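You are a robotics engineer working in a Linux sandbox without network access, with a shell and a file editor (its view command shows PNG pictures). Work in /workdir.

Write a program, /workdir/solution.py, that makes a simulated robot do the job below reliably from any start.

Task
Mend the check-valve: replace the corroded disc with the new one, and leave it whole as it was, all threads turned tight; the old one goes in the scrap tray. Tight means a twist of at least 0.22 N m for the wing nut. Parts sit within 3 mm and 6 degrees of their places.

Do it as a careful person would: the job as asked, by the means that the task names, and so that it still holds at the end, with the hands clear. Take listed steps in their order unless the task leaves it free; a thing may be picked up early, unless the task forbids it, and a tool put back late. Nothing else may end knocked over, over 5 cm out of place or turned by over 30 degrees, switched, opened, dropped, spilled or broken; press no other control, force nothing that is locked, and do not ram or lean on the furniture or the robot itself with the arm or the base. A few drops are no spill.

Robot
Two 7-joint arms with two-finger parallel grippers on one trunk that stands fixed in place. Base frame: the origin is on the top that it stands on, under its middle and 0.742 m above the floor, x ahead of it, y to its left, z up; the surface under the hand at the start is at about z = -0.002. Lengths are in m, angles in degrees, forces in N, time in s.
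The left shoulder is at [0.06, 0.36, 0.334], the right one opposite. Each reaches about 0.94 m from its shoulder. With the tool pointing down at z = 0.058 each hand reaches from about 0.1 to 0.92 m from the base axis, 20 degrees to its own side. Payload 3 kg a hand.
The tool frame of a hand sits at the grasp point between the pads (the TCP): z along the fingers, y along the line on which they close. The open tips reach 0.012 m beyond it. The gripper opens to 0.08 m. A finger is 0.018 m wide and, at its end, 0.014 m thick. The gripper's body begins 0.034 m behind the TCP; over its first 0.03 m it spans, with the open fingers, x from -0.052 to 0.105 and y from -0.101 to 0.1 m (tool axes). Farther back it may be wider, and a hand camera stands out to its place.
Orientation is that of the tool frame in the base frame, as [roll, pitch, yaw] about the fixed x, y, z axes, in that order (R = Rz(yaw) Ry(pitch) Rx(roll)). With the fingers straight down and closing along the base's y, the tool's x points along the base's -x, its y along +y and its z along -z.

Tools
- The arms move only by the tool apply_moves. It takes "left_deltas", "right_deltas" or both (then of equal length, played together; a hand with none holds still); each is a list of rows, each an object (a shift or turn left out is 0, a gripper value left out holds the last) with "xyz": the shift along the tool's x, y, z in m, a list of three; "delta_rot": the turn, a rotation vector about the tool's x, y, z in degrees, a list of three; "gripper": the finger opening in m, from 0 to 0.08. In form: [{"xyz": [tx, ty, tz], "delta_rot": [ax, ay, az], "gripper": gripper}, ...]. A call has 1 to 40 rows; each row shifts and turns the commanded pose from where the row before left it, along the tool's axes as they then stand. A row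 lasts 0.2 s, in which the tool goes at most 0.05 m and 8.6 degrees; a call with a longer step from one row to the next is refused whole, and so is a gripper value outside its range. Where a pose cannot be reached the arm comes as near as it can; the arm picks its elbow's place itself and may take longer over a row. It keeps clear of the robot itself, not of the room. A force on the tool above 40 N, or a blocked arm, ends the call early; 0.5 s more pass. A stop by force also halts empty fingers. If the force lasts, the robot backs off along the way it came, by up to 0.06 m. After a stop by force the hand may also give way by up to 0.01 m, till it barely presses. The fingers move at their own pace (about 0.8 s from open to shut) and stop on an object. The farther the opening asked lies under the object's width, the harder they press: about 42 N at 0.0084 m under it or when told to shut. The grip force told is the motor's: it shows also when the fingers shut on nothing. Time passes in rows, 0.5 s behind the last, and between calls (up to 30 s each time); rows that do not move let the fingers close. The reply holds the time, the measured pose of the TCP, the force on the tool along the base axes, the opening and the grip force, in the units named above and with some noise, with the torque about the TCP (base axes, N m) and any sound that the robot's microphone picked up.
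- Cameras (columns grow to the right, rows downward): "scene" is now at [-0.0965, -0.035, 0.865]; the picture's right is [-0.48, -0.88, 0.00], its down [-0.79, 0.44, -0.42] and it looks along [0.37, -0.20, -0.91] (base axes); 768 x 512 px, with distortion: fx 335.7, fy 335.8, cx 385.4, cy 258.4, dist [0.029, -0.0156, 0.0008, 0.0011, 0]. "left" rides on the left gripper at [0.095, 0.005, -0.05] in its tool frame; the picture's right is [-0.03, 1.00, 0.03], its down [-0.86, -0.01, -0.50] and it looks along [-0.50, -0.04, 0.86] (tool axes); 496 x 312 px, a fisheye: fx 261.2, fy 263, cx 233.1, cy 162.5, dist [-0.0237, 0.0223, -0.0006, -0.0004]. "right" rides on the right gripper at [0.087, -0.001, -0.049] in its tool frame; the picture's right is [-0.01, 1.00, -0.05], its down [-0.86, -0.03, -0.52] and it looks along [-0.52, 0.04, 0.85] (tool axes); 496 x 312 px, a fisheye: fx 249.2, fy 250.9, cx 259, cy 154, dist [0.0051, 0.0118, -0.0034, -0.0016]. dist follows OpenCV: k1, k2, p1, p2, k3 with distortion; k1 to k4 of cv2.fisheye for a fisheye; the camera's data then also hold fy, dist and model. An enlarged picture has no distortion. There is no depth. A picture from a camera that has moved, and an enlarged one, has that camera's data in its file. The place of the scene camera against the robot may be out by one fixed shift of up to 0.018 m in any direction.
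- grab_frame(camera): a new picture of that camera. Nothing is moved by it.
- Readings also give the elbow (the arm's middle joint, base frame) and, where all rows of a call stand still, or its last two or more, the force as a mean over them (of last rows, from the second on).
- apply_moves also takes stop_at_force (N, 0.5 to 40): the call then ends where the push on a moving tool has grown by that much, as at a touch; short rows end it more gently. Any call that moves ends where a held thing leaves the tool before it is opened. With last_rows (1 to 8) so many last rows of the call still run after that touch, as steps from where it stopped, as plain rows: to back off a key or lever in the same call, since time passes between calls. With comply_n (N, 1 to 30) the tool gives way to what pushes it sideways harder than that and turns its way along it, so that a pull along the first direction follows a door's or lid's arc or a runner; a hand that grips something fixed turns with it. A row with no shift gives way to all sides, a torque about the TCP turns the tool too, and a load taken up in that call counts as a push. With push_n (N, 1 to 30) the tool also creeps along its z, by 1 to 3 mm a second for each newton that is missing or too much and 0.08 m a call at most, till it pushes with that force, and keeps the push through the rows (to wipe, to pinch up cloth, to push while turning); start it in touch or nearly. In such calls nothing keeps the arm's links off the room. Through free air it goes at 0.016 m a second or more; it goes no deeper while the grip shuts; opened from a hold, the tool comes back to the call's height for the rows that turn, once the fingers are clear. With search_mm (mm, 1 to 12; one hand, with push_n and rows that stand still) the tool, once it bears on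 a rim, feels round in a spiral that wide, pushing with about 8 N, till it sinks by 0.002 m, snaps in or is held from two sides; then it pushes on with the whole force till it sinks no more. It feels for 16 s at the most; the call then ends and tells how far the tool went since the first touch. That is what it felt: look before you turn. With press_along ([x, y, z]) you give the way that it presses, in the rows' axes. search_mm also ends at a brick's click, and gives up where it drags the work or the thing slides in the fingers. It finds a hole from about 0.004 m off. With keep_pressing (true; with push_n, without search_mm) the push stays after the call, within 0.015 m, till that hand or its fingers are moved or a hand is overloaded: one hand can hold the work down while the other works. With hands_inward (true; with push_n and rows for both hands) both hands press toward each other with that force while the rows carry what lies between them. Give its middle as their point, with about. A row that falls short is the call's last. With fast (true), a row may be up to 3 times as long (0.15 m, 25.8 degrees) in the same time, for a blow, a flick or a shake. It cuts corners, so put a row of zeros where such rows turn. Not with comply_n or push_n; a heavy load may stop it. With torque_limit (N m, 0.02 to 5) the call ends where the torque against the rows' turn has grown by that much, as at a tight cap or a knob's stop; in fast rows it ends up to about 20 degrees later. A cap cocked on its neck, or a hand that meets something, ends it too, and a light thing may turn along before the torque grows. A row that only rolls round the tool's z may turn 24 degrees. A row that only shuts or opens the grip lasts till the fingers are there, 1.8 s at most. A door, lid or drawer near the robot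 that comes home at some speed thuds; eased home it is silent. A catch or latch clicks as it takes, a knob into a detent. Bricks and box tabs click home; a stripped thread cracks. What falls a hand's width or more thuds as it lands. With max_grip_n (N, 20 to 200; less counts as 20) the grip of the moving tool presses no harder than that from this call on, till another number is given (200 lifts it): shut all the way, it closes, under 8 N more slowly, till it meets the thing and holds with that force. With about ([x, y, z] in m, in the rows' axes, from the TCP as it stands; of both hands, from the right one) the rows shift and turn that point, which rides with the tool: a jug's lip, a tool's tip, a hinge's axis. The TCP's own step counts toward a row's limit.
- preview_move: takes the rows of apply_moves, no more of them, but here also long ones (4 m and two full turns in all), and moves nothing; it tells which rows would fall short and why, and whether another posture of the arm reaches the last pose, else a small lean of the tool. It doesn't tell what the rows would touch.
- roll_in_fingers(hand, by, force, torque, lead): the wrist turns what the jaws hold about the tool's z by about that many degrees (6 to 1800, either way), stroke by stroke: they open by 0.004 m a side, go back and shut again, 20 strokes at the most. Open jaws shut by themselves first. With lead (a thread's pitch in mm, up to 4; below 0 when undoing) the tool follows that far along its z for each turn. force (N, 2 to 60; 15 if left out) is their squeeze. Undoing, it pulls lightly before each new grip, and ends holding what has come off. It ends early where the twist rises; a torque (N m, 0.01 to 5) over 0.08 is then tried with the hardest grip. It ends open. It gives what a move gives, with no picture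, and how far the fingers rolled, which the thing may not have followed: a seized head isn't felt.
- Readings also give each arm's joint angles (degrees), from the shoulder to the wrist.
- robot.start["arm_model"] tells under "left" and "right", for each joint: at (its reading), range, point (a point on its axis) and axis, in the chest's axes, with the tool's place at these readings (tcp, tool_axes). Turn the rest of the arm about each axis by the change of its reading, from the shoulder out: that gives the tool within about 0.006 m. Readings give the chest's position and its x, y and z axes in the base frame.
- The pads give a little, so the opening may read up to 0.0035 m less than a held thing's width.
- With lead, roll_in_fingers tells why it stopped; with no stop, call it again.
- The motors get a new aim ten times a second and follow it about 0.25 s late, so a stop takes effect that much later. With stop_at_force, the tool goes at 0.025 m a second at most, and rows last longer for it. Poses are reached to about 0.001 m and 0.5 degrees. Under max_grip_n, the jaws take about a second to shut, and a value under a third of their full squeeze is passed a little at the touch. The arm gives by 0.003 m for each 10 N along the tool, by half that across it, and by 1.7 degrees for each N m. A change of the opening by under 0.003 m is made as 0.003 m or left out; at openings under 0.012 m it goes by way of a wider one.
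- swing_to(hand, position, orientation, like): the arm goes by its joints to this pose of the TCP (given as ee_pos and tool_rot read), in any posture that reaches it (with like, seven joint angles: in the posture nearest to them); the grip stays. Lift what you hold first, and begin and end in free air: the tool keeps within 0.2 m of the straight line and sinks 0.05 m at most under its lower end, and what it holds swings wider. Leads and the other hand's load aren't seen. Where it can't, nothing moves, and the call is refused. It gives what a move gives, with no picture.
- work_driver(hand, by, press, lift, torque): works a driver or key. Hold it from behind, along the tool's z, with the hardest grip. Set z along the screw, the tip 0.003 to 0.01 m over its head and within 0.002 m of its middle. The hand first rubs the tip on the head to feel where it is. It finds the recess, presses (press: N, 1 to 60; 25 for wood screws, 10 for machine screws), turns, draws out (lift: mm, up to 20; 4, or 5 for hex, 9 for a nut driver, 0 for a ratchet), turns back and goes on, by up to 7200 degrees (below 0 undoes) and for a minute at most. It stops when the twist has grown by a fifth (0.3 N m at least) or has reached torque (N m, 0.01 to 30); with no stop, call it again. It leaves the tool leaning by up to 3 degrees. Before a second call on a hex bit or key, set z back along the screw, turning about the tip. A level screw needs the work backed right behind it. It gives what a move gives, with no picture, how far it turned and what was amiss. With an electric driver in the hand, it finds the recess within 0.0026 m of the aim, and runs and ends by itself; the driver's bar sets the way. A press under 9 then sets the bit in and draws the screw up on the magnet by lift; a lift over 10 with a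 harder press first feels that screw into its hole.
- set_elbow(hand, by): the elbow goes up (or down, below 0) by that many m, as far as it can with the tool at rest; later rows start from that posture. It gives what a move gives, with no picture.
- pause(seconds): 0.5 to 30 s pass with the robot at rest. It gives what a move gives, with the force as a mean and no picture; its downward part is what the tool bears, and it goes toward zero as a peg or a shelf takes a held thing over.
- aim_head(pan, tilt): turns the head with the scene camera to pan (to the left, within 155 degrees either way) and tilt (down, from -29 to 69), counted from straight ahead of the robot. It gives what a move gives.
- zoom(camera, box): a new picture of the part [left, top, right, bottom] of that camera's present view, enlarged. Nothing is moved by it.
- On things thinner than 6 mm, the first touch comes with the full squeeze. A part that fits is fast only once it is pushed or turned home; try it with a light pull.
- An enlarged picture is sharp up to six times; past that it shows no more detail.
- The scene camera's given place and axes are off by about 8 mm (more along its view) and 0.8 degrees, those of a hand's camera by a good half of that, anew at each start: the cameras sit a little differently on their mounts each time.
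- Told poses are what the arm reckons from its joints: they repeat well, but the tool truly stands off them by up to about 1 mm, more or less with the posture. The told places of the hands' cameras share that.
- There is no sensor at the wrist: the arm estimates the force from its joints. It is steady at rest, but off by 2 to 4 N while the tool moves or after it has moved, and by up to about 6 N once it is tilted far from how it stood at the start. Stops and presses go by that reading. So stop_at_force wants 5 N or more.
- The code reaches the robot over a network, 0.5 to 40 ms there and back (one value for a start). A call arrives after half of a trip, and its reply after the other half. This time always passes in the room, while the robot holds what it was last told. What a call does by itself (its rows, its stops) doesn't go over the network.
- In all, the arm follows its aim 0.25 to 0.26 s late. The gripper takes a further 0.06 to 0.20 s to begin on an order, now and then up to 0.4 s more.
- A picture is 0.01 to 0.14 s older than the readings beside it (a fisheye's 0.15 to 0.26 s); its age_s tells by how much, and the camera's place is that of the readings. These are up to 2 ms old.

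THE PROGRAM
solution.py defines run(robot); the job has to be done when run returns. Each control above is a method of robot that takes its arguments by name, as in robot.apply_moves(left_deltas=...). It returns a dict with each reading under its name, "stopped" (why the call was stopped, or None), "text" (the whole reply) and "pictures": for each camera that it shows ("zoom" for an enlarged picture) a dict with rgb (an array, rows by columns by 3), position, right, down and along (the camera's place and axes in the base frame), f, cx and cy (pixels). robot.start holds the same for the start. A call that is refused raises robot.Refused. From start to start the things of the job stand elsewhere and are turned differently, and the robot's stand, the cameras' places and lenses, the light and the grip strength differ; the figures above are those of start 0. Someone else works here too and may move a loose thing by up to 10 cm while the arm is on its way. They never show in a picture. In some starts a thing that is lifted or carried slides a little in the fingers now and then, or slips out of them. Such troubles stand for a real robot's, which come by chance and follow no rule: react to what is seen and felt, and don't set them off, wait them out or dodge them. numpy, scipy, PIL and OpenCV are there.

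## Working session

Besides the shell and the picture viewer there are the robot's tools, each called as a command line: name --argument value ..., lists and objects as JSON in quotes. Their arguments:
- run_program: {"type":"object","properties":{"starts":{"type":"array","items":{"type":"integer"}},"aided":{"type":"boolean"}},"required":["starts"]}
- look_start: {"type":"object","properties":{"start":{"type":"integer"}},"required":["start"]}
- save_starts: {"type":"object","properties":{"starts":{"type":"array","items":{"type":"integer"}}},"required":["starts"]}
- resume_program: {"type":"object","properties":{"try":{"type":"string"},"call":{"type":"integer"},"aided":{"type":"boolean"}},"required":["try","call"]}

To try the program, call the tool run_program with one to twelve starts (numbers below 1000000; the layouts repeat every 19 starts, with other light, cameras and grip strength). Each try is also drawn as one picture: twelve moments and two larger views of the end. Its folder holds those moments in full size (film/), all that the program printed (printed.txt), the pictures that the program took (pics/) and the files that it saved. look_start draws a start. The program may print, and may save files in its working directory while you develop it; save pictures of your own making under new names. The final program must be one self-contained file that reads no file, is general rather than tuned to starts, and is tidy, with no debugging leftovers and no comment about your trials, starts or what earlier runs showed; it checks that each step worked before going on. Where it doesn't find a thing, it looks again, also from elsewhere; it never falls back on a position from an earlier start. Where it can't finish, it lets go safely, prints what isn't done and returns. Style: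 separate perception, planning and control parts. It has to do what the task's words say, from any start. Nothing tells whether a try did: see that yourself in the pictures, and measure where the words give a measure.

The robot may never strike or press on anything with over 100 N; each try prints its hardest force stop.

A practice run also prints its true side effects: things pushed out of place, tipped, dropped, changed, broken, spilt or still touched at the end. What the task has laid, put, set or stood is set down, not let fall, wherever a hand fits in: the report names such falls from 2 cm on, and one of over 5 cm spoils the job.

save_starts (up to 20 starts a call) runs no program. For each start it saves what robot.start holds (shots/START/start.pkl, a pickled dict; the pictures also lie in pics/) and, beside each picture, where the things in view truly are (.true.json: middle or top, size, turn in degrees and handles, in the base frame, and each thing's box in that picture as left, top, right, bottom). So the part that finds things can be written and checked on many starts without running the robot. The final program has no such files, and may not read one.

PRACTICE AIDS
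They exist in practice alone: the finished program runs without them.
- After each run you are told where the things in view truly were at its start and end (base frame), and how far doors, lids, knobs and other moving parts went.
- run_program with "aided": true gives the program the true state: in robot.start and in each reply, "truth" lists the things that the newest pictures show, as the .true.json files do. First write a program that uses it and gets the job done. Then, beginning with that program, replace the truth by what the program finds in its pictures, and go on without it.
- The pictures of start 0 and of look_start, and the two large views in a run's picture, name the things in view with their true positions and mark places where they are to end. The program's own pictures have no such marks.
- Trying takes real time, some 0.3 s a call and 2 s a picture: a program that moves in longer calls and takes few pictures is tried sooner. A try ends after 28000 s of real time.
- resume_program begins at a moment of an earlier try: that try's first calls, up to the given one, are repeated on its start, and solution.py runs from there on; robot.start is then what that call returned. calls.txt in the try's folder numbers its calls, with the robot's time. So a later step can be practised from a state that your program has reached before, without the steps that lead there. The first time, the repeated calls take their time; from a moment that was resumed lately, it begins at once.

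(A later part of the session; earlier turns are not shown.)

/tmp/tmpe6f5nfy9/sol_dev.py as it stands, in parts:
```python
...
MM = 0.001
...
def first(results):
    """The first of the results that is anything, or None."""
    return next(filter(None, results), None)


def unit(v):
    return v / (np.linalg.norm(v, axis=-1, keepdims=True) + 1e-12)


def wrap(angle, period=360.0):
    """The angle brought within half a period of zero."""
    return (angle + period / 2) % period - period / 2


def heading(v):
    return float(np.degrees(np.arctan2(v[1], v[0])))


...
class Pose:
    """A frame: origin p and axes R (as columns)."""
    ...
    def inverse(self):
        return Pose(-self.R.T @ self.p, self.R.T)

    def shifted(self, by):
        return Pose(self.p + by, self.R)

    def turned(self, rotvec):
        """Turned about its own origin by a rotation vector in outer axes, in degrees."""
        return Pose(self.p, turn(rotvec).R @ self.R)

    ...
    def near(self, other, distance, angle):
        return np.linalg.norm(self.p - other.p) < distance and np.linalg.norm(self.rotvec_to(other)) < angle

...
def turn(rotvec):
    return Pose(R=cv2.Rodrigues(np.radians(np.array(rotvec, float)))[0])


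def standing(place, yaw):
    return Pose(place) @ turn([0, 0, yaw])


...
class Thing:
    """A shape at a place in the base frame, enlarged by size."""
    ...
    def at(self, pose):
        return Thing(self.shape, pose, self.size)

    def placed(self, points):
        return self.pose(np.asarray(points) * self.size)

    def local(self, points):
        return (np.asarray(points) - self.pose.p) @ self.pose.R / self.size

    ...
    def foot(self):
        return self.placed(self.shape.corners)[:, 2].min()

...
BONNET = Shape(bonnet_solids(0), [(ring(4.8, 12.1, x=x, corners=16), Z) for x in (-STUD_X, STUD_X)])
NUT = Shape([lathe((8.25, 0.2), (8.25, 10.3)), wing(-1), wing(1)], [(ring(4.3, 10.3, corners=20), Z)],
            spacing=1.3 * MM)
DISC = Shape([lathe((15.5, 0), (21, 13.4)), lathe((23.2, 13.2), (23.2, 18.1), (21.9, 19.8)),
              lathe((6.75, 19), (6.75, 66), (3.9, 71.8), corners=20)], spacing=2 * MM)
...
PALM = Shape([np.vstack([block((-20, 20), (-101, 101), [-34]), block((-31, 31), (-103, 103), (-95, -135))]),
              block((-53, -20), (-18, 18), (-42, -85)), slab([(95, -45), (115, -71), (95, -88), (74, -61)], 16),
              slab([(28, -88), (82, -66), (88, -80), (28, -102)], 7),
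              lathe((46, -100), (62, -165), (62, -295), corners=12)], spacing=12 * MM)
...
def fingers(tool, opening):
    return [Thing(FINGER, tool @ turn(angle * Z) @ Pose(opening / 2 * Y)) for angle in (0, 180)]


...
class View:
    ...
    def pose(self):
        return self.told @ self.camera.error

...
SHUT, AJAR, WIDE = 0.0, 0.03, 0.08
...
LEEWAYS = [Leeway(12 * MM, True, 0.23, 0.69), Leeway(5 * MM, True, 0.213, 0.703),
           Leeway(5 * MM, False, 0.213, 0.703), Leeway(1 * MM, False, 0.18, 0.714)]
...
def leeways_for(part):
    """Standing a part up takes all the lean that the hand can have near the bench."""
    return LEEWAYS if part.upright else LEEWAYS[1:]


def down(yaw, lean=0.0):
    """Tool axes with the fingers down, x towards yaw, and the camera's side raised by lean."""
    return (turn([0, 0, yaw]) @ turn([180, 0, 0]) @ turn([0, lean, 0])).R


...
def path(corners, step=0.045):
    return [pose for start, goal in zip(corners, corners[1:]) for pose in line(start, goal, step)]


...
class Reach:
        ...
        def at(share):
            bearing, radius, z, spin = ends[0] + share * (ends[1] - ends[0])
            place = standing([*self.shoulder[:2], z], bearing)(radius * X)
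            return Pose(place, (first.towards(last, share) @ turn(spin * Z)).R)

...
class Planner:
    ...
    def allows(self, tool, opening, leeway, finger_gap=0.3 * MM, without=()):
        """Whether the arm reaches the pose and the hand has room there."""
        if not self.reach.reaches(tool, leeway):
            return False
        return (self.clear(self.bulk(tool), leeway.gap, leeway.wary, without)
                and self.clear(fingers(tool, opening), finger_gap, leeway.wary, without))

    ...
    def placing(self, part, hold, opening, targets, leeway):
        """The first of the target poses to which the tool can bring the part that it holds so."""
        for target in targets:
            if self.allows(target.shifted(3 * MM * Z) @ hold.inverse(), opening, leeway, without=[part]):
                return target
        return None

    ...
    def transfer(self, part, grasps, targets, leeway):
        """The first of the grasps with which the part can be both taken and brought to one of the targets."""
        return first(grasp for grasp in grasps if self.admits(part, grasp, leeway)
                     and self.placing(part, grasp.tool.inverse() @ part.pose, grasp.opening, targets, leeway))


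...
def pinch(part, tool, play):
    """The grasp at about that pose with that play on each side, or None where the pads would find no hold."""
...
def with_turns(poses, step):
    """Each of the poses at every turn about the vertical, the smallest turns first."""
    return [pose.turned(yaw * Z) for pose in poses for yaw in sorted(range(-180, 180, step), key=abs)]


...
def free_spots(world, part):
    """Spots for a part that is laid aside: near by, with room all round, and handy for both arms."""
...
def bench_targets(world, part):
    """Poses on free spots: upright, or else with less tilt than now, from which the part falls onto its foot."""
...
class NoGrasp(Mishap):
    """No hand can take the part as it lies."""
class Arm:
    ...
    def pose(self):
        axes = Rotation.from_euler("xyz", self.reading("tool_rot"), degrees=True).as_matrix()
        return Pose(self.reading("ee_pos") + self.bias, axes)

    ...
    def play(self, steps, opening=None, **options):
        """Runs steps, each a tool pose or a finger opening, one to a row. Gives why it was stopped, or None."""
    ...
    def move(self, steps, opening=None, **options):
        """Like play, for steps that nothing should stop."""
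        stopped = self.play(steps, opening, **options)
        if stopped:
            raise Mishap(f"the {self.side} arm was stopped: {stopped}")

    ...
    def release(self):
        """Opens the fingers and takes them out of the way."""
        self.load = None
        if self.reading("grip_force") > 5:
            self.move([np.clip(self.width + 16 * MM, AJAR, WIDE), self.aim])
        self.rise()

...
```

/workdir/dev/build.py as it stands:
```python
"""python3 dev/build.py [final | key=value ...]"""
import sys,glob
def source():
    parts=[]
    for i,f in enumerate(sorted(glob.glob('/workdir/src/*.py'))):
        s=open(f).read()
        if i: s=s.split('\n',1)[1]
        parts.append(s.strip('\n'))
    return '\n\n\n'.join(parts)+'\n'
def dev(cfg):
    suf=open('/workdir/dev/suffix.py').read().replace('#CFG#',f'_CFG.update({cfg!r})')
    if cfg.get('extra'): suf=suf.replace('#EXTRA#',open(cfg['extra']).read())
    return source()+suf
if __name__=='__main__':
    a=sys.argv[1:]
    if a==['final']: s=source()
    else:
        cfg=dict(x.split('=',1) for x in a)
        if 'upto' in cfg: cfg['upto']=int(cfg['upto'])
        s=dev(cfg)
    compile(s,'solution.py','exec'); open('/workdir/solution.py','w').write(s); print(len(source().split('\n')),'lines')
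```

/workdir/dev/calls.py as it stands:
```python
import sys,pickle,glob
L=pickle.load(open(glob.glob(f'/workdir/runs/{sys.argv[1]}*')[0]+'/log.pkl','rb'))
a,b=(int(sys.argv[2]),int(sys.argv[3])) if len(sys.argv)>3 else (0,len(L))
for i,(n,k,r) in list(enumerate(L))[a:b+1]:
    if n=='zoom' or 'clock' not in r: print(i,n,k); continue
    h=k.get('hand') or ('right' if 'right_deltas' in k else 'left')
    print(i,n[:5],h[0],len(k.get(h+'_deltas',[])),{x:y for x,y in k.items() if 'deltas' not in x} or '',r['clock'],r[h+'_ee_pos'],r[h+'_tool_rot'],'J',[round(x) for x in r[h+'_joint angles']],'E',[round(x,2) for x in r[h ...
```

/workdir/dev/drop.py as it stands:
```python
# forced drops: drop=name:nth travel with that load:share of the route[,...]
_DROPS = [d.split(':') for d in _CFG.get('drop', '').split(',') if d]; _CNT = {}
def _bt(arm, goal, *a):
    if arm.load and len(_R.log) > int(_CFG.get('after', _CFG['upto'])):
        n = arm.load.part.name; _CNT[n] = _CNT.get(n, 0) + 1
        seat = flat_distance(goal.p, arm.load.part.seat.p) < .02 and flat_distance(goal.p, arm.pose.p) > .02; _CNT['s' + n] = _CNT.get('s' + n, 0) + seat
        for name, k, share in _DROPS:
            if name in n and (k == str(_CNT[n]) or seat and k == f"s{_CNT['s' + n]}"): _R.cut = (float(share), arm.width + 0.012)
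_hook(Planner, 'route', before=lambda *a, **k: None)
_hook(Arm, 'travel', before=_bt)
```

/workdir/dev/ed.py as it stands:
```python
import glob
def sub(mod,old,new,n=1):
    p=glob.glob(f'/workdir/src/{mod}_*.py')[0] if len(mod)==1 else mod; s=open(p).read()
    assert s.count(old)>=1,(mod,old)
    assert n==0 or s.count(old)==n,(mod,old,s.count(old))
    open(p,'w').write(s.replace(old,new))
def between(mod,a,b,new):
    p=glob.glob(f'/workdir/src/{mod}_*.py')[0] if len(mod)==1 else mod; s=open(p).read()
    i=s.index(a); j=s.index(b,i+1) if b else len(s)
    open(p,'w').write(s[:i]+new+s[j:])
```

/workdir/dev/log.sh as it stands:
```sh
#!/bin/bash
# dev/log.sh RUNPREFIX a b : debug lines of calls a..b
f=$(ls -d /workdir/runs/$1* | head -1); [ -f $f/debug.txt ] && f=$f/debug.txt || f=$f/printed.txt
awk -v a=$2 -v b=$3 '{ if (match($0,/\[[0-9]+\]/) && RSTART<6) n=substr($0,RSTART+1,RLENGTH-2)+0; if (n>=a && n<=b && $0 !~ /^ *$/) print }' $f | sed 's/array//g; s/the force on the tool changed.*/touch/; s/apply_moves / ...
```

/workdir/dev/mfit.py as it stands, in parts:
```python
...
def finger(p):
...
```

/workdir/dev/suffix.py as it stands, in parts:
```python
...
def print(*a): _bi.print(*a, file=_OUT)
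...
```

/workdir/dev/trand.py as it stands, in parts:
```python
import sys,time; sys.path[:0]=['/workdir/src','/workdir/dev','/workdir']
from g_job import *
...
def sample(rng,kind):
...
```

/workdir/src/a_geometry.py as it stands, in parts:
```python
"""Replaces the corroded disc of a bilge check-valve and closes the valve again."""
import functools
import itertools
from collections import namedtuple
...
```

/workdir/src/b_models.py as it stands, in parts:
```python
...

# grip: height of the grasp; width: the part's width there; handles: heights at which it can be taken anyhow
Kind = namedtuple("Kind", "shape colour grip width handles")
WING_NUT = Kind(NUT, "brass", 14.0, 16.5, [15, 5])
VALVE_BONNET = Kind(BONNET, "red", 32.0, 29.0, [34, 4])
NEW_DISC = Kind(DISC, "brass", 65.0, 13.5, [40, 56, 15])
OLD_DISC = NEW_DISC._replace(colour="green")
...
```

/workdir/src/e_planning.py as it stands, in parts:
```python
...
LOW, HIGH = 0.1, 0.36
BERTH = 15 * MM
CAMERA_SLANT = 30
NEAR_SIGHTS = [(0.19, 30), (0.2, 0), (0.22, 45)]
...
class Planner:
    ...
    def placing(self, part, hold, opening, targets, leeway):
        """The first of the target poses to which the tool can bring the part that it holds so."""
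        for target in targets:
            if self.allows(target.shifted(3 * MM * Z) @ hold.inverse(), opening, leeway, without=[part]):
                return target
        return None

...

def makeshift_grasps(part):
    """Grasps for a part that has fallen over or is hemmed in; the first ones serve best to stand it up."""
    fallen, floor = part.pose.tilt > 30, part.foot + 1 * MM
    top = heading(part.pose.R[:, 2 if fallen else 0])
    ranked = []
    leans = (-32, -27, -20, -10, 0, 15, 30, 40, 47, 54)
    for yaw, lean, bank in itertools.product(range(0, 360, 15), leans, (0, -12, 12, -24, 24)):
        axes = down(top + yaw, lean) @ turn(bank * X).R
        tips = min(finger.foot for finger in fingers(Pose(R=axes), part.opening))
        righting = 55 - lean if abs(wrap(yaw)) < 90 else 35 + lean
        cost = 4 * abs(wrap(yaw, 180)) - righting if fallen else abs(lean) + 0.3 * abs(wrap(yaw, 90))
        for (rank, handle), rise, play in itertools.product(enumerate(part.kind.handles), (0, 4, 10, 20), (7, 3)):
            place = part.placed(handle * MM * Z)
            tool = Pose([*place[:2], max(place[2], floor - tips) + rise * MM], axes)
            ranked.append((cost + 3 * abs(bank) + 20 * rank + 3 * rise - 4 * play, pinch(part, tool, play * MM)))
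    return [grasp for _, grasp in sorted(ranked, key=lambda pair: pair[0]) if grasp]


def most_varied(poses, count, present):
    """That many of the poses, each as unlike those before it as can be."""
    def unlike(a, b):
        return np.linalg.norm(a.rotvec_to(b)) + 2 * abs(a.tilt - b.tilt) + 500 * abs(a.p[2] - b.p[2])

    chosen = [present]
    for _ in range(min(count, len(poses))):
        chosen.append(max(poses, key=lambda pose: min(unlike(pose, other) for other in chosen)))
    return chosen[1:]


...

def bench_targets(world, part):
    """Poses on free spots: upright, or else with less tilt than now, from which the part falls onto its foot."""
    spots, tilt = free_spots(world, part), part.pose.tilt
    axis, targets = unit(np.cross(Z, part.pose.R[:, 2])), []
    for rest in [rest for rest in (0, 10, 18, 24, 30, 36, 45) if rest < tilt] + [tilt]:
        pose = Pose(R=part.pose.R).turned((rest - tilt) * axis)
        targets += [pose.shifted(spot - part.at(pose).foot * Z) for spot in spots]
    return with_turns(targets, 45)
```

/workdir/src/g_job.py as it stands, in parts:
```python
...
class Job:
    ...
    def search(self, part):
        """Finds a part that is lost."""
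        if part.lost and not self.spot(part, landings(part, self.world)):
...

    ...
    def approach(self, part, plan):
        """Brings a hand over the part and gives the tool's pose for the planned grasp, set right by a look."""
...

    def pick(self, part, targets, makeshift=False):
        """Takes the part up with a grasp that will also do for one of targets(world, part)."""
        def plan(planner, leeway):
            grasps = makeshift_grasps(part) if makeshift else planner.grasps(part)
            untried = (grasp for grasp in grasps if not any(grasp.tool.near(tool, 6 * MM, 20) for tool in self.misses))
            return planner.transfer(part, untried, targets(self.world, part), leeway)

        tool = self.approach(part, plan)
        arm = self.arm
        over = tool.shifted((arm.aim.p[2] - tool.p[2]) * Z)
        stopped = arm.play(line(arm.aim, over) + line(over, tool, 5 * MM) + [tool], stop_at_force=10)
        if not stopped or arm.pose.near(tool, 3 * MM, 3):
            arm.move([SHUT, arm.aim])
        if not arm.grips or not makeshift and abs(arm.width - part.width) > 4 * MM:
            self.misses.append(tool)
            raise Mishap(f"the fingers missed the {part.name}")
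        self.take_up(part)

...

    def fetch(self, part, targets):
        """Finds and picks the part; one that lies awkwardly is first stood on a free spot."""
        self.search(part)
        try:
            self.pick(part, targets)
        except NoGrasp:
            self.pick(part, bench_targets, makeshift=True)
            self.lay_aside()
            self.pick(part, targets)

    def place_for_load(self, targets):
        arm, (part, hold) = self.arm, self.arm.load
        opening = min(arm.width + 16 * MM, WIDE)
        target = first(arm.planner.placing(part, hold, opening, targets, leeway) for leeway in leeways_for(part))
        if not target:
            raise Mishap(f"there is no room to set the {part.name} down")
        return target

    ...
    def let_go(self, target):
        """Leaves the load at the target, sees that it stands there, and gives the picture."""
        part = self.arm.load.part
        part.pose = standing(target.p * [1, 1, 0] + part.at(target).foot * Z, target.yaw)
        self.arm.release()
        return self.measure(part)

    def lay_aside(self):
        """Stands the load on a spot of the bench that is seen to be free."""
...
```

```bash
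cd /workdir/dev; cat suffix.py; python3 - <<'E'
from ed import *
sub('b','''# grip: height of the grasp; width: the part's width there; handles: heights at which it can be taken anyhow
Kind = namedtuple("Kind", "shape colour grip width handles")
WING_NUT = Kind(NUT, "brass", 14.0, 16.5, [15, 5])
VALVE_BONNET = Kind(BONNET, "red", 32.0, 29.0, [34, 4])
NEW_DISC = Kind(DISC, "brass", 65.0, 13.5, [40, 56, 15])''','''# grip: height of the grasp; width: the part's width there; handles: heights at which it can be taken anyhow;
# flank: the least tilt at which it stays lying
Kind = namedtuple("Kind", "shape colour grip width handles flank")
WING_NUT = Kind(NUT, "brass", 14.0, 16.5, [15, 5], 90)
VALVE_BONNET = Kind(BONNET, "red", 32.0, 29.0, [34, 4], 120)
NEW_DISC = Kind(DISC, "brass", 65.0, 13.5, [40, 56, 15], 60)''')
sub('e','''    """Poses on free spots: upright, or else with less tilt than now, from which the part falls onto its foot."""''','''    """Poses on free spots: upright, else so tilted that the part falls onto its foot, else on its flank or as now."""''')
sub('e','''(0, 10, 18, 24, 30, 36, 45) if rest < tilt]''','''(0, 10, 18, 24, 30, 36, 0.44 * flank, flank) if rest < tilt]''')
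sub('e','''    spots, tilt = free_spots(world, part), part.pose.tilt
''','''    spots, tilt, flank = free_spots(world, part), part.pose.tilt, part.kind.flank
''')
sub('g','''        part.pose = standing(target.p * [1, 1, 0] + part.at(target).foot * Z, target.yaw)
        self.arm.release()''','''        if target.tilt < part.kind.flank - 5:
            part.pose = standing(target.p * [1, 1, 0] + part.at(target).foot * Z, target.yaw)
        self.arm.release()''')
sub('g','''"""Leaves the load at the target, sees that it stands there, and gives the picture."""''','''"""Leaves the load at the target, sees that it stays there, and gives the picture."""''')
sub('g','''            arm.move([SHUT, arm.aim])
        if not arm.grips or not makeshift and abs(arm.width - part.width) > 4 * MM:''','''            stopped = arm.play([SHUT, arm.aim])
        if stopped or not arm.grips or not makeshift and abs(arm.width - part.width) > 4 * MM:''')
E
cd ..; python3 dev/trand.py nut 14 5
```

```text
# ======== DEV ONLY ========
import pickle as _pk, traceback as _tb, time as _time, os as _os
np.set_printoptions(precision=1, suppress=True, linewidth=200)
_real_run = run
import io as _io, builtins as _bi
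_OUT = _io.StringIO()
def print(*a): _bi.print(*a, file=_OUT)
_CFG = dict(stop=None, replay=None, upto=0)
#CFG#
class _Stop(BaseException): pass
class _Rec:
    def __init__(s, robot, replay=None, upto=0):
        s._r = robot; s.Refused = robot.Refused; s.log = []; s.old = replay; s.upto = upto
        s.start = replay[0][2] if replay else robot.start
        s.log.append(('start', {}, s.start)); s.truth = {}; s.clock = 0; s.cut = None
    def __getattr__(s, name):
        def call(**k):
            n = len(s.log); cut = None
            if name == 'apply_moves' and s.cut:
                cut, s.cut = s.cut, None; key = [x for x in k if 'deltas' in x][0]; rows = k[key]
                d = np.cumsum([np.linalg.norm(x.get('xyz', [0])) for x in rows]); i = int(np.searchsorted(d, cut[0] * d[-1]))
                rows = rows[:i + 2]; rows[i]['gripper'] = cut[1]; k[key] = rows + [{}, {}, {'gripper': 0.}]
            if s.old and n <= s.upto:
                if n >= len(s.old) or s.old[n][0] != name: raise _Stop(f'replay diverged at {n}: {name} vs {s.old[n][0] if n < len(s.old) else None}')
                r = s.old[n][2]
            else:
                try: r = getattr(s._r, name)(**k)
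                except s.Refused as e: r = {'refused': str(e)}
                if cut: r = dict(s._r.apply_moves(**{key: [{'gripper': 0.}]})); r['stopped'] = 'forced drop'
            s.log.append((name, k, r))
            if 'refused' in r: print('   REFUSED', name, r['refused']); raise s.Refused(r['refused'])
            s.clock = r.get('clock', s.clock)
            if r.get('truth'): s.truth = r['truth']
            ex = [l for l in r.get('text', '').split('\n') if not l.startswith(('left_', 'right_', 'chest', 'head', 'clock', 'left joints', 'right joints'))]
            if name != 'zoom' and (r.get('stopped') or any('reach' in l or 'sound' in l or 'hear' in l or 'clear' in l for l in ex)): print(f'   [{n}] {name}', ' '.join(ex).replace('; the commanded pose', ';')[:200])
            return r
        return call
_R = None; _IMS = []; _MIS = []
def _err(name, t):
    T = _R.truth['things'] if isinstance(_R.truth, dict) and _R.truth else _R.truth
    c = [x for x in T if name in x['name'] and 'centre' in x]
    if not c or t is None: return ''
    x = min(c, key=lambda x: np.linalg.norm(np.array(x['centre']) - t.middle))
    return f"err {(t.middle - x['centre']) * 1e3} yaw {wrap(t.pose.yaw - x['yaw'], 180):.1f} tilt {t.pose.tilt:.1f}/{x['tilt']}"
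def _over(v, things, others=(), text=''):
    im = np.ascontiguousarray((255 * (v.rgb[:, :, ::-1] / 255.) ** 0.7).astype(np.uint8))
    for k, t in enumerate(things):
        if t is None: continue
        i, o = t.shape.edges_seen_from(t.local(v.pose.p)); P = t.placed(t.shape.points[i]); sh = v.shows(P, [x for x in others if x is not t])
        for x, y in v.project(P[sh]): cv2.circle(im, (int(round(x)), int(round(y))), 2, [(0, 255, 255), (255, 255, 0), (255, 0, 255), (0, 255, 0)][k % 4], -1)
    text = f'{len(_IMS)} [{len(_R.log) - 1}] {text}'
    cv2.putText(im, text, (3, 20), 0, .7, (0, 0, 0), 4); cv2.putText(im, text, (3, 20), 0, .7, (255, 255, 255), 2)
    _IMS.append(im); return f'#{len(_IMS) - 1}'
def _hook(owner, name, after=None, before=None):
    d = globals() if owner is None else None
    f = d.get(name) if d else getattr(owner, name, None)
    if f is None: return
    def g(*a, **k):
        if before: before(*a, **k)
        r = f(*a, **k)
        try:
            if after: after(r, *a, **k)
        except Exception as e: print('hook', name, repr(e))
        return r
    if d: d[name] = g
    else: setattr(owner, name, g)
def _p(*a): print(f'[{len(_R.log) - 1}] {_R.clock:.0f}s', *a)
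def _d(t): return 'None' if t is None else f'{t.pose.p * 1e3} yaw {t.pose.yaw:.1f}'
_hook(None, 'match_part', lambda r, v, part, others, *a, **k: _p('match', part.name, _d(r[0]), f'sup {r[1]:.2f}', _err(part.name, r[0]), _over(v, [r[0]], others, f'{part.name} {r[1]:.2f}')))
_hook(None, 'match_on_stud', lambda r, vs, part, others: _p('stud', f'h {(r[0].pose.p[2] - part.seat.p[2]) * 1e3:.2f} (was {part.over_seat * 1e3:.2f}) yaw {wrap(r[0].pose.yaw - part.seat.yaw, 180):.0f} dyaw {wrap(r[0].pose.yaw - part.pose.yaw, 180):.0f}', f'sup {r[1]:.2f}', _err(part.name, r[0]), _over(vs[-1], [r[0]], others, f'stud {r[1]:.2f}')))
def _held(r, v, part, tool, others, *a):
    if r[0] is None: return _p('held', part.name, 'none', _over(v, [], others, 'held'))
    g = part.grip; _p('held', part.name, 'shift', (r[0].pose(g) - part.pose(g)) @ tool.R * 1e3, 'turn', part.pose.R @ part.pose.rotvec_to(r[0].pose) @ tool.R, f'sup {r[1]:.2f}', _err(part.name, r[0]), '| assumed', _err(part.name, part), _over(v, [r[0]], others, f'held {r[1]:.2f}'))
_hook(None, 'match_held', _held)
_hook(None, 'calibrate', lambda r, vs, *a: _p('calib', _d(r), r and f'size {r.size:.4f}', 'cam', vs[0].camera.error.p * 1e3, Pose().rotvec_to(vs[0].camera.error), r and [f'{support([v], r):.2f}' + _over(v, [r]) for v in vs]))
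_hook(None, 'find_leaflet', lambda r, v, *a: _p('leaflet', _d(r), r and r.shape.corners.max(0)[1] * 2, _err('valve leaflet', r), _over(v[0], [r])))
_hook(None, 'find_tray', lambda r, v, w: _p('tray', _d(r), r and r.shape.corners.max(0) * 2e3, _err('scrap tray', r), _over(v[-1], [r], w.things(w.tray))))
_hook(None, 'vacant', lambda r, v, pl, rad, o: _p('bare', r, pl * 1e3, _over(v, [Thing(Shape([lathe((rad, 0), (rad, .001))], scale=1), Pose(pl))], (), f'bare {r}')))
_hook(Job, 'preview', lambda v, j, t, rad: rad > .5 and _p('tray seen', f'{support([v], j.world.tray, j.world.things(j.world.tray), 3 * MM):.2f}', _err('scrap tray', j.world.tray), _over(v, [j.world.tray])))
_hook(None, 'sightings', lambda r, vs, part, *a: _p('sightings', part.name, [x * 1e3 for x in r[:4]], [_over(v, [Thing(Shape([block(*[(-3, 3)] * 3)]), Pose(x)) for x in r[:4]], (), 'sight') for v in vs[:3]]))
_hook(None, 'match_anyhow', lambda r, vs, part, place, others: _p('anyhow', part.name, _d(r[0]), f'sup {r[1]:.2f}', _err(part.name, r[0]), [_over(v, [r[0]], others, f'any {r[1]:.2f}') for v in vs]))
_hook(Arm, 'lower', lambda r, a, *x, **k: _p(f'lowered, left {r * 1e3:.1f}', 'F', a.reading('ft_force')))
_hook(Job, 'twist', lambda r, j, nut, st, ang, *a, **k: _p('twist', round(ang), round(j.arm.planner.reach.spin(j.arm.pose) - j.arm.planner.reach.spin(st)), f'dz {(j.arm.pose.p[2] - j.arm.aim.p[2]) * 1e3:.1f} h {nut.over_seat * 1e3:.1f} w {j.arm.width * 1e3:.1f} F', j.arm.reading('ft_force'), 'T', j.arm.reading('torque')[2], _err('wing nut', nut)))
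for _n in ('survey', 'take_off', 'put_aside', 'scrap', 'put_in', 'screw_on', 'tighten', 'free_hand'):
    _hook(Job, _n, before=lambda j, *a, _n=_n, **k: _p('==', _n, getattr(a[0], 'name', '') if a else '', j.arm.side))
def _mi(self, *a): Exception.__init__(self, *a); _p('MISHAP', *a); _MIS.append(f'[{len(_R.log) - 1}] {a[0]}'[:110])
Mishap.__init__ = _mi
def _map(r, m, views, w):
    H = m.heights - m.corner[2]; im = np.zeros(H.shape + (3,), np.uint8); im[H > .01] = 128; im[H > .1] = 255
    for t in w.things(): im.reshape(-1, 3)[t.distance(m.cells + [0, 0, .003]) < .002] = (0, 0, 255)
    _IMS.append(cv2.resize(im[::-1, ::-1], (496, 496), interpolation=cv2.INTER_NEAREST))
_hook(BenchMap, '__init__', _map)
def _stop(*a, **k): raise _Stop('asked')
if _CFG['stop']: _hook(Job, _CFG['stop'], _stop)
_arr = Arm.arrive
def _arrive(s, steps, opening=None, **o):
    if _R.old and len(_R.log) <= _R.upto:
        s.move([steps[-1]], opening, **o)
        if not s.pose.near(steps[-1], 1.5 * MM, 1): s.aim = s.pose
        if 'approached as far' in s.reply['text'] and not s.pose.near(steps[-1], 8 * MM, 4): raise Mishap('fell short')
    else: _arr(s, steps, opening, **o)
Arm.arrive = _arrive
#EXTRA#
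def run(robot, replay=None, upto=0, out='.'):
    global _R
    if _CFG['replay']: replay = _pk.load(open(_CFG['replay'], 'rb')); upto = _CFG['upto']
    _R = _Rec(robot, replay, upto); t0 = _time.time(); c0 = _time.process_time()
    try: _real_run(_R)
    except _Stop as e: print('stop:', e)
    except Exception: print(_tb.format_exc()); _bi.print(_tb.format_exc()[-900:])
    for i, im in enumerate(_IMS): cv2.imwrite(f'{out}/ov{i:03d}.jpg', im)
    if out != '.': return _bi.print(_OUT.getvalue())
    _pk.dump(_R.log, open('log.pkl', 'wb')); open('debug.txt', 'w').write(_OUT.getvalue())
    _bi.print('\n'.join([m for m in _MIS if int(m[1:m.index(']')]) >= upto][:10] + [l[:150] for l in _OUT.getvalue().split('\n') if l.startswith(('Stopped', 'The valve', 'Not done', 'stop:'))]))
    _bi.print(f'calls {len(_R.log)} clock {_R.clock:.0f} real {_time.time() - t0:.0f} cpu {_time.process_time() - c0:.0f}')
0 12 116 [-68. -44.] l 3 idx 145 3376 skew 15 open 49 rest 90 1.2 6.0s
1 18 0 [ 59. -68.] l 1 idx 242 6784 skew 3 open 43 rest 0 1.3 4.8s
2 0 0 [115.   4.] r 3 idx 5586 6652 skew 89 open 50 rest 0 1.3 15.0s
3 5 90 [ -11. -162.] l 1 idx 85 4042 skew 0 open 49 rest 90 1.3 1.2s
4 17 90 [ 62. -67.] l 3 idx 18 3724 skew 0 open 47 rest 18 1.3 5.2s
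5 17 90 [  31. -165.] l 1 idx 85 3724 skew 0 open 47 rest 90 1.2 1.1s
6 1 116 [   3. -121.] l 1 idx 261 3552 skew 15 open 50 rest 116 1.3 1.0s
7 16 0 [  16. -103.] l 0 idx 1411 6772 skew 22 open 43 rest 0 1.3 0.7s
8 9 90 [-95.  92.] l 1 idx 72 4042 skew 0 open 48 rest 90 1.3 1.0s
9 15 0 [ -35. -106.] l 0 idx 1 6604 skew 25 open 49 rest 0 1.3 0.0s
10 5 90 [-128.  -21.] l 1 idx 2755 3906 skew 77 open 31 rest 90 1.3 2.3s
11 0 116 [  11. -100.] NONE [] 7.1s
12 16 0 [-278.   44.] l 0 idx 4 6772 skew 35 open 31 rest 0 1.3 0.0s
13 17 0 [-174.  -42.] l 0 idx 1 6340 skew 24 open 47 rest 0 1.3 0.0s
Counter({'rest0': 6, 'rest90': 5, 'rest18': 1, 'rest116': 1, 'none': 1})
```

```bash
cd /workdir/dev; python3 - <<'E'
from ed import *
between('e','def makeshift_grasps(part):','def most_varied','''def righted(part, rest):
    """The part's pose with its tilt brought down to rest, standing on the origin's level."""
    pose = Pose(R=part.pose.R).turned(min(rest - part.pose.tilt, 0) * unit(np.cross(Z, part.pose.R[:, 2])))
    return pose.shifted(-part.at(pose).foot * Z)


def makeshift_grasps(part, rest):
    """Grasps for a part that has fallen over or is hemmed in, with which it can be set down at the tilt rest."""
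    fallen, floor = part.pose.tilt > 30, part.foot + 1 * MM
    top, righting = heading(part.pose.R[:, 2 if fallen else 0]), righted(part, rest) @ part.pose.inverse()
    ranked = []
    leans = (-32, -27, -20, -10, 0, 15, 30, 40, 47, 54)
    for yaw, lean, bank in itertools.product(range(0, 360, 15), leans, (0, -12, 12, -24, 24)):
        axes = down(top + yaw, lean) @ turn(bank * X).R
        tips = min(finger.foot for finger in fingers(Pose(R=axes), part.opening))
        sweep_left = 55 - lean if abs(wrap(yaw)) < 90 else 35 + lean
        cost = 4 * abs(wrap(yaw, 180)) - sweep_left if fallen else abs(lean) + 0.3 * abs(wrap(yaw, 90))
        for (rank, handle), rise, play in itertools.product(enumerate(part.kind.handles), (0, 4, 10, 20), (7, 3)):
            place = part.placed(handle * MM * Z)
            tool = Pose([*place[:2], max(place[2], floor - tips) + rise * MM], axes)
            if Thing(PALM, righting @ tool).foot > -LIFT:
                ranked.append((cost + 3 * abs(bank) + 20 * rank + 3 * rise - 4 * play, pinch(part, tool, play * MM)))
    return [grasp for _, grasp in sorted(ranked, key=lambda pair: pair[0]) if grasp]


''')
between('e','def bench_targets(world, part):',None,'''def bench_targets(world, part, most_tilt=180):
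    """Poses on free spots: upright, else so tilted that the part falls onto its foot, else on its flank or as now."""
    rests = {min(rest, part.pose.tilt, most_tilt) for rest in (0, 10, 18, 24, 30, TOPPLE, part.kind.flank, 180)}
    spots = free_spots(world, part)
    return with_turns([righted(part, rest).shifted(spot) for rest in sorted(rests) for spot in spots], 45)
''')
sub('e','target.shifted(3 * MM * Z) @ hold.inverse()','target.shifted(LIFT * Z) @ hold.inverse()')
sub('e','BERTH = 15 * MM\n','BERTH, LIFT = 15 * MM, 3 * MM\nTOPPLE = 36\n')
between('g','    def pick(self, part, targets, makeshift=False):','        tool = self.approach(part, plan)','''    def pick(self, part, targets, makeshift=None):
        """Takes the part up with a plain or a makeshift grasp that will also do for one of targets(world, part)."""
        def plan(planner, leeway):
            grasps = (makeshift or planner.grasps)(part)
            untried = (grasp for grasp in grasps if not any(grasp.tool.near(tool, 6 * MM, 20) for tool in self.misses))
            return planner.transfer(part, untried, targets(self.world, part), leeway)

''')
between('g','    def fetch(self, part, targets):','    def place_for_load','''    def stand_up(self, part):
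        """Moves a part that lies awkwardly to a free spot, as near to upright as any grasp allows."""
        for rest in (TOPPLE - 12, TOPPLE, part.kind.flank, 180):
            with contextlib.suppress(NoGrasp):
                self.pick(part, functools.partial(bench_targets, most_tilt=rest),
                          functools.partial(makeshift_grasps, rest=rest))
                return self.lay_aside()
        raise NoGrasp(f"neither hand can take the {part.name} where it lies")

    def fetch(self, part, targets):
        """Finds and picks the part, if need be after standing it up."""
        self.search(part)
        try:
            self.pick(part, targets)
        except NoGrasp:
            self.stand_up(part)
            self.pick(part, targets)

''')
sub('a','import functools\n','import contextlib\nimport functools\n')
E
cat > tseq.py <<'E'
import sys,time; sys.path[:0]=['/workdir/src','/workdir/dev','/workdir']
from trand import *
rng=np.random.default_rng(int(sys.argv[3]) if len(sys.argv)>3 else 0); C=collections.Counter()
for i in range(int(sys.argv[2])):
    s,w,PL,part,tilt=sample(rng,sys.argv[1]); t0=time.time(); out=[]
    if tilt==0: continue
    loc=(w.valve.local(part.middle)*1e3).round()[:2]
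    for n in range(4):
        g=None
        for rest in (24,36,part.kind.flank,180):
            G=makeshift_grasps(part,rest); T=bench_targets(w,part,rest)
            for k,h in itertools.product(leeways_for(part),('left','right')):
                g=PL[h].transfer(part,G,T,k)
                if g: break
            if g: break
        if not g: out.append('NONE'); break
        hold=g.tool.inverse()@part.pose
        t=first(PL[h].placing(part,hold,g.opening,bench_targets(w,part),k) for k in leeways_for(part))
        out.append(f'{h[0]}{LEEWAYS.index(k)} tier{rest} lean{180-g.tool.tilt:.0f} skew{abs(wrap(heading(g.tool.R[:,1])-90-heading(part.pose.R[:,2]),180)):.0f} o{g.opening*1e3:.0f} ->{t.tilt:.0f}')
        part.pose=t
        if t.tilt<37: break
    print(i,s,tilt,loc,out,f'{time.time()-t0:.0f}s',flush=True)
E
cd ..; timeout 560 python3 dev/tseq.py nut 14 5
```

```text
0 12 116 [-68. -44.] ['l3 tier90 lean15 skew15 o49 ->90', 'l1 tier24 lean20 skew15 o49 ->24'] 8s
3 5 90 [ -11. -162.] ['l1 tier90 lean10 skew0 o49 ->90', 'l1 tier24 lean27 skew0 o49 ->18'] 6s
4 17 90 [ 62. -67.] ['l3 tier24 lean20 skew0 o47 ->18'] 1s
5 17 90 [  31. -165.] ['l1 tier90 lean10 skew0 o47 ->90', 'l1 tier24 lean40 skew0 o47 ->18'] 5s
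6 1 116 [   3. -121.] ['l1 tier90 lean15 skew45 o31 ->90', 'l1 tier24 lean40 skew0 o49 ->18'] 13s
8 9 90 [-95.  92.] ['l1 tier90 lean15 skew0 o48 ->90', 'l1 tier24 lean32 skew0 o49 ->10'] 18s
10 5 90 [-128.  -21.] ['l1 tier90 lean16 skew77 o31 ->90', 'l1 tier24 lean30 skew0 o48 ->24'] 9s
11 0 116 [  11. -100.] ['NONE'] 14s
```

```bash
cd /workdir; timeout 500 python3 dev/tseq.py disc 8 2; python3 dev/build.py extra=dev/drop.py replay=/workdir/runs/023_start9/log.pkl upto=164 drop=nut:s1:0.6,nut:s2:0.85,nut:s3:0.99 stop=start_thread
```

```text
0 15 60 [14. 87.] ['l1 tier24 lean12 skew0 o30 ->18'] 3s
1 14 109 [-129. -133.] ['l1 tier24 lean10 skew0 o27 ->18'] 2s
2 4 109 [ 153. -181.] ['r1 tier60 lean46 skew46 o29 ->60', 'l1 tier24 lean55 skew80 o79 ->24'] 19s
3 18 60 [-189.   -5.] ['l1 tier24 lean0 skew0 o28 ->0'] 2s
4 1 109 [-150.  -83.] ['l1 tier24 lean10 skew0 o28 ->24'] 1s
5 14 109 [-146. -141.] ['l1 tier24 lean47 skew0 o27 ->18'] 1s
6 9 109 [-185.   18.] ['l1 tier24 lean10 skew0 o28 ->24'] 1s
7 8 60 [ 274. -171.] ['r1 tier24 lean54 skew0 o27 ->0'] 4s
1728 lines
```

resume_program --try "runs/023_start9" --call 164 --aided true

```text
start 9: the program ran to its end; ended at 733 s after 84 calls; force stops 0; side effects: none; picture: runs/029_start9/film.png
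truly, at the start (base frame, m): new disc middle [0.405, -0.091, 0.027], turned -158.0 degrees; valve bonnet middle [0.404, -0.222, 0.083], turned -85.0 degrees; wing nut middle [0.399, -0.166, 0.083], turned -85.0 degrees; wing nut middle [0.409, -0.278, 0.085], turned -178.0 degrees; scrap tray top [0.356, -0.437, -0.005], turned -64.0 degrees; valve leaflet middle [0.638, -0.092, 0.121], turned -89.0 degrees; scrap tray middle [0.356, -0.437, 0.006], turned -64.0 degrees; clamping nut middle [0.417, -0.645, 0.0], turned -92.0 degrees; clamping nut middle [0.349, -0.646, 0.0], turned -76.0 degrees; channel plate middle [0.411, -0.78, 0.008], turned -93.0 degrees; channel plate middle [0.335, -0.788, 0.008], turned -85.0 degrees; channel plate middle [0.531, -0.775, 0.008], turned -85.0 degrees; plate rest middle [0.386, -0.803, -0.001], turned -88.0 degrees; channel plate middle [0.275, -0.805, 0.008], turned -85.0 degrees
truly, at the end (base frame, m): valve bonnet middle [0.403, -0.222, 0.082], turned -84.0 degrees; wing nut middle [0.16, -0.27, -0.001], turned -41.0 degrees; wing nut middle [0.353, 0.038, 0.003], turned 166.0 degrees; corroded disc middle [0.35, -0.422, 0.031], turned 65.0 degrees; scrap tray top [0.356, -0.437, -0.005], turned -64.0 degrees; injector leaflet middle [0.525, 0.469, 0.121], turned -67.0 degrees; cap nut middle [0.334, 0.316, 0.021], turned -53.0 degrees
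[165] the wing nut left the fingers
[180] neither hand has room or reach for the wing nut
[201] the wing nut left the fingers
[224] neither hand has room or reach for the wing nut
[224] neither hand has room or reach for the wing nut
[224] neither hand has room or reach for the wing nut
[225] the left arm fell short of its goal
[226] neither hand has room or reach for the wing nut
[226] neither hand has room or reach for the wing nut
[226] neither hand has room or reach for the wing nut
Stopped because the left arm fell short of its goal. Not done: screw the first nut on; screw the second nut on; tighten both nuts in turn.
calls 247 clock 733 real 349 cpu 164
```

```bash
cd /workdir; dev/log.sh 029 164 260 170 | cut -c1-190 | head -90
```

```text
[164] 400s held wing nut shift [-1.2 0.5 1.2] turn [-0. -0.2 -0. ] sup 0.86 err [-1. -0.2 -1.5] yaw -0.5 tilt 0.2/0 #47
 [165] 
[165] 426s MISHAP the wing nut left the fingers
[165] 426s == free_hand left
[167] 429s == screw_on wing nut left
[173] 444s sightings wing nut [([290.7, -50.3, 3.8])] ['#48', '#49', '#50']
[180] 462s anyhow wing nut [281.6 -55.6 -0.4] yaw 98.1 sup 0.83 err [-0.2 -0. -0.3] yaw -0.9 tilt 89.7/90 ['#51', '#52', '#53']
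[180] 462s MISHAP neither hand has room or reach for the wing nut
[182] 472s match wing nut [282.1 -55.8 -0.4] yaw 98.3 sup 0.84 err [ 0.3 -0.1 -0.3] yaw -0.7 tilt 89.7/90 #54
[186] 478s held wing nut shift [-0.9 0.3 0.9] turn [-0. -0.3 -0.1] sup 0.91 err [-0.9 0.1 -0.2] yaw 0.4 tilt 90.0/90 #55
[188] 483s bare True [283.8 -42.5 -8.7] #56
[190] 485s held wing nut shift [-0.1 0.1 0.2] turn [ 0. 0.1 -0.2] sup 0.91 err [ 0.1 0. -0.8] yaw 0.2 tilt 17.9/18 #57
 [191] stopped in row 15 (left hand): touch
[191] 489s lowered, left -0.7 F [0.2 1.8 1. ]
[194] 492s match wing nut [283.3 -44.2 -8.7] yaw 143.4 sup 0.88 err [ 0.3 -0.2 -0.4] yaw -0.6 tilt 0.0/0 #58
[196] 497s match wing nut [282.8 -44.1 -8.7] yaw 143.4 sup 0.85 err [-0.2 -0.1 -0.4] yaw -0.6 tilt 0.0/0 #59
[200] 502s held wing nut shift [-1. 0.2 0.7] turn [-0. -0.2 0.1] sup 0.87 err [ 0.8 -0.1 -0.9] yaw -0.6 tilt 0.2/0 #60
 [201] 
[201] 507s MISHAP the wing nut left the fingers
[201] 507s == free_hand left
[203] 510s == screw_on wing nut left
[211] 524s anyhow wing nut [ 385.7 -145.9 92.8] yaw -178.2 sup 0.29 err [ 21.5 -184.9 90.9] yaw 15.8 tilt 84.8/0 ['#61', '#62', '#63']
[217] 548s sightings wing nut [([ 161.9, -266.1, 5.3])] ['#64', '#65', '#66']
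[224] 565s anyhow wing nut [ 167.3 -262.3 -0.6] yaw -41.4 sup 0.87 err [-0.1 -0.8 0.6] yaw -0.4 tilt 89.0/90 ['#67', '#68', '#69']
[224] 565s MISHAP neither hand has room or reach for the wing nut
[224] 565s MISHAP neither hand has room or reach for the wing nut
[224] 565s MISHAP neither hand has room or reach for the wing nut
 [225] left hand out of reach, approached as far as the arm can: row 14 (row 14: the arm would meet the robot's body; short by 0.026 m and 0.0 degrees)
[225] 590s MISHAP the left arm fell short of its goal
[225] 590s == free_hand left
[226] 591s == screw_on wing nut left
[226] 591s MISHAP neither hand has room or reach for the wing nut
[226] 591s MISHAP neither hand has room or reach for the wing nut
[226] 591s MISHAP neither hand has room or reach for the wing nut
 [227] left hand out of reach, approached as far as the arm can: row 7 (row 7: the arm would meet the robot's body; short by 0.017 m and 0.0 degrees)
[227] 606s MISHAP the left arm fell short of its goal
[227] 606s == free_hand left
[228] 607s == screw_on wing nut left
[228] 607s MISHAP neither hand has room or reach for the wing nut
[228] 607s MISHAP neither hand has room or reach for the wing nut
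[228] 607s MISHAP neither hand has room or reach for the wing nut
 [229] left hand out of reach, approached as far as the arm can: row 6 (row 6: the arm would meet the robot's body; short by 0.016 m and 0.0 degrees)
[229] 621s MISHAP the left arm fell short of its goal
[229] 621s == free_hand left
[230] 623s == screw_on wing nut left
[230] 623s MISHAP neither hand has room or reach for the wing nut
[230] 623s MISHAP neither hand has room or reach for the wing nut
[230] 623s MISHAP neither hand has room or reach for the wing nut
 [231] left hand out of reach, approached as far as the arm can: row 7 (row 7: the arm would meet the robot's body; short by 0.015 m and 0.0 degrees)
[231] 637s MISHAP the left arm fell short of its goal
[231] 637s == free_hand left
[232] 638s == screw_on wing nut left
[232] 638s MISHAP neither hand has room or reach for the wing nut
[232] 638s MISHAP neither hand has room or reach for the wing nut
[232] 638s MISHAP neither hand has room or reach for the wing nut
 [233] left hand out of reach, approached as far as the arm can: row 7 (row 7: the arm would meet the robot's body; short by 0.014 m and 0.0 degrees)
[233] 652s MISHAP the left arm fell short of its goal
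[233] 652s == free_hand left
[234] 653s == screw_on wing nut left
[234] 653s MISHAP neither hand has room or reach for the wing nut
[234] 653s MISHAP neither hand has room or reach for the wing nut
[234] 653s MISHAP neither hand has room or reach for the wing nut
 [235] left hand out of reach, approached as far as the arm can: row 8 (row 8: the arm would meet the robot's body; short by 0.014 m and 0.0 degrees)
[235] 667s MISHAP the left arm fell short of its goal
[235] 667s == free_hand left
[236] 669s == screw_on wing nut left
[236] 669s MISHAP neither hand has room or reach for the wing nut
[236] 669s MISHAP neither hand has room or reach for the wing nut
[236] 669s MISHAP neither hand has room or reach for the wing nut
 [237] left hand out of reach, approached as far as the arm can: row 8 (row 8: the arm would meet the robot's body; short by 0.012 m and 0.0 degrees)
[237] 682s MISHAP the left arm fell short of its goal
[237] 682s == free_hand left
[238] 683s == screw_on wing nut left
[238] 683s MISHAP neither hand has room or reach for the wing nut
[238] 683s MISHAP neither hand has room or reach for the wing nut
[238] 683s MISHAP neither hand has room or reach for the wing nut
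 [239] left hand out of reach, approached as far as the arm can: row 8 (row 8: the arm would meet the robot's body; short by 0.014 m and 0.0 degrees)
[239] 696s MISHAP the left arm fell short of its goal
[239] 696s == free_hand left
[240] 698s == screw_on wing nut left
[240] 698s MISHAP neither hand has room or reach for the wing nut
[240] 698s MISHAP neither hand has room or reach for the wing nut
[240] 698s MISHAP neither hand has room or reach for the wing nut
 [241] left hand out of reach, approached as far as the arm can: row 8 (row 8: the arm would meet the robot's body; short by 0.012 m and 0.0 degrees)
[241] 711s MISHAP the left arm fell short of its goal
[241] 711s == free_hand left
[242] 712s == screw_on wing nut left
[242] 712s MISHAP neither hand has room or reach for the wing nut
[242] 712s MISHAP neither hand has room or reach for the wing nut
[242] 712s MISHAP neither hand has room or reach for the wing nut
```

```bash
cd /workdir; python3 dev/calls.py 029 224 228 | cut -c1-330; cat > /tmp/t.py <<'E'
import sys; sys.path.insert(0,'/workdir/dev')
import pickle,numpy as np
L=pickle.load(open('/workdir/runs/029_start9/log.pkl','rb'))
for i in (225,227,241):
    r=L[i][2]; print({k:v for k,v in r.items() if k.startswith(('left_ee','left_tool','left_joint','left_elbow','right_ee','right_elbow','right_joint'))})
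E
python3 /tmp/t.py; ls runs/029_start9/film
```

```text
224 zoom {'camera': 'left', 'box': [39, 0, 429, 312]}
225 apply l 17  589.9 [0.1679, -0.2584, 0.0983] [-179.7, 9.9, 63.9] J [56, 33, 23, 116, -13, 27, -30] E [0.17, 0.15, 0.56] F [0.3, -1.0, 0.4] T 0.13 w 0.049 
226 apply l 5  591.4 [0.1685, -0.2577, 0.1236] [-179.8, 9.9, 63.9] J [54, 30, 25, 116, -12, 29, -31] E [0.16, 0.16, 0.57] F [-0.8, -0.4, 1.0] T 0.04 w 0.049 
227 apply l 9  605.7 [0.1699, -0.2568, 0.0443] [179.8, 10.1, 64.2] J [59, 39, 19, 114, -15, 21, -29] E [0.17, 0.12, 0.53] F [-1.3, 1.0, 0.5] T 0.11 w 0.049 
228 apply l 5  607.2 [0.1696, -0.2566, 0.0695] [179.8, 10.2, 64.2] J [58, 36, 20, 116, -14, 23, -30] E [0.17, 0.13, 0.54] F [-0.4, 0.4, -0.6] T 0.02 w 0.049 
{'left_ee_pos': [0.1679, -0.2584, 0.0983], 'left_tool_rot': [-179.7, 9.9, 63.9], 'left_joint angles': [55.7, 33.1, 23.4, 115.6, -13.0, 26.7, -30.1], 'left_elbow': [0.1659, 0.1468, 0.5581], 'right_ee_pos': [-0.1678, -0.8496, 0.3995], 'right_joint angles': [-107.9, -3.7, -6.9, 112.7, -0.5, 70.9, 0.5], 'right_elbow': [0.032, -0.4159, 0.6549]}
{'left_ee_pos': [0.1699, -0.2568, 0.0443], 'left_tool_rot': [179.8, 10.1, 64.2], 'left_joint angles': [59.4, 39.3, 18.8, 114.4, -14.6, 20.7, -29.1], 'left_elbow': [0.1699, 0.1221, 0.5291], 'right_ee_pos': [-0.1677, -0.8495, 0.3995], 'right_joint angles': [-107.8, -3.7, -6.9, 112.8, -0.5, 70.9, 0.5], 'right_elbow': [0.032, -0.4152, 0.655]}
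{'left_ee_pos': [0.1721, -0.2588, 0.0339], 'left_tool_rot': [-179.8, 9.7, 64.0], 'left_joint angles': [59.5, 41.0, 18.5, 113.0, -14.8, 21.1, -29.4], 'left_elbow': [0.1719, 0.1171, 0.521], 'right_ee_pos': [-0.1679, -0.8496, 0.3995], 'right_joint angles': [-107.6, -3.7, -7.1, 112.7, -0.5, 70.9, 0.5], 'right_elbow': [0.032, -0.4161, 0.655]}
00_400s.png
01_425s.png
02_451s.png
03_476s.png
04_502s.png
05_538s.png
06_538s.png
07_590s.png
08_621s.png
09_667s.png
10_711s.png
11_733s.png
```

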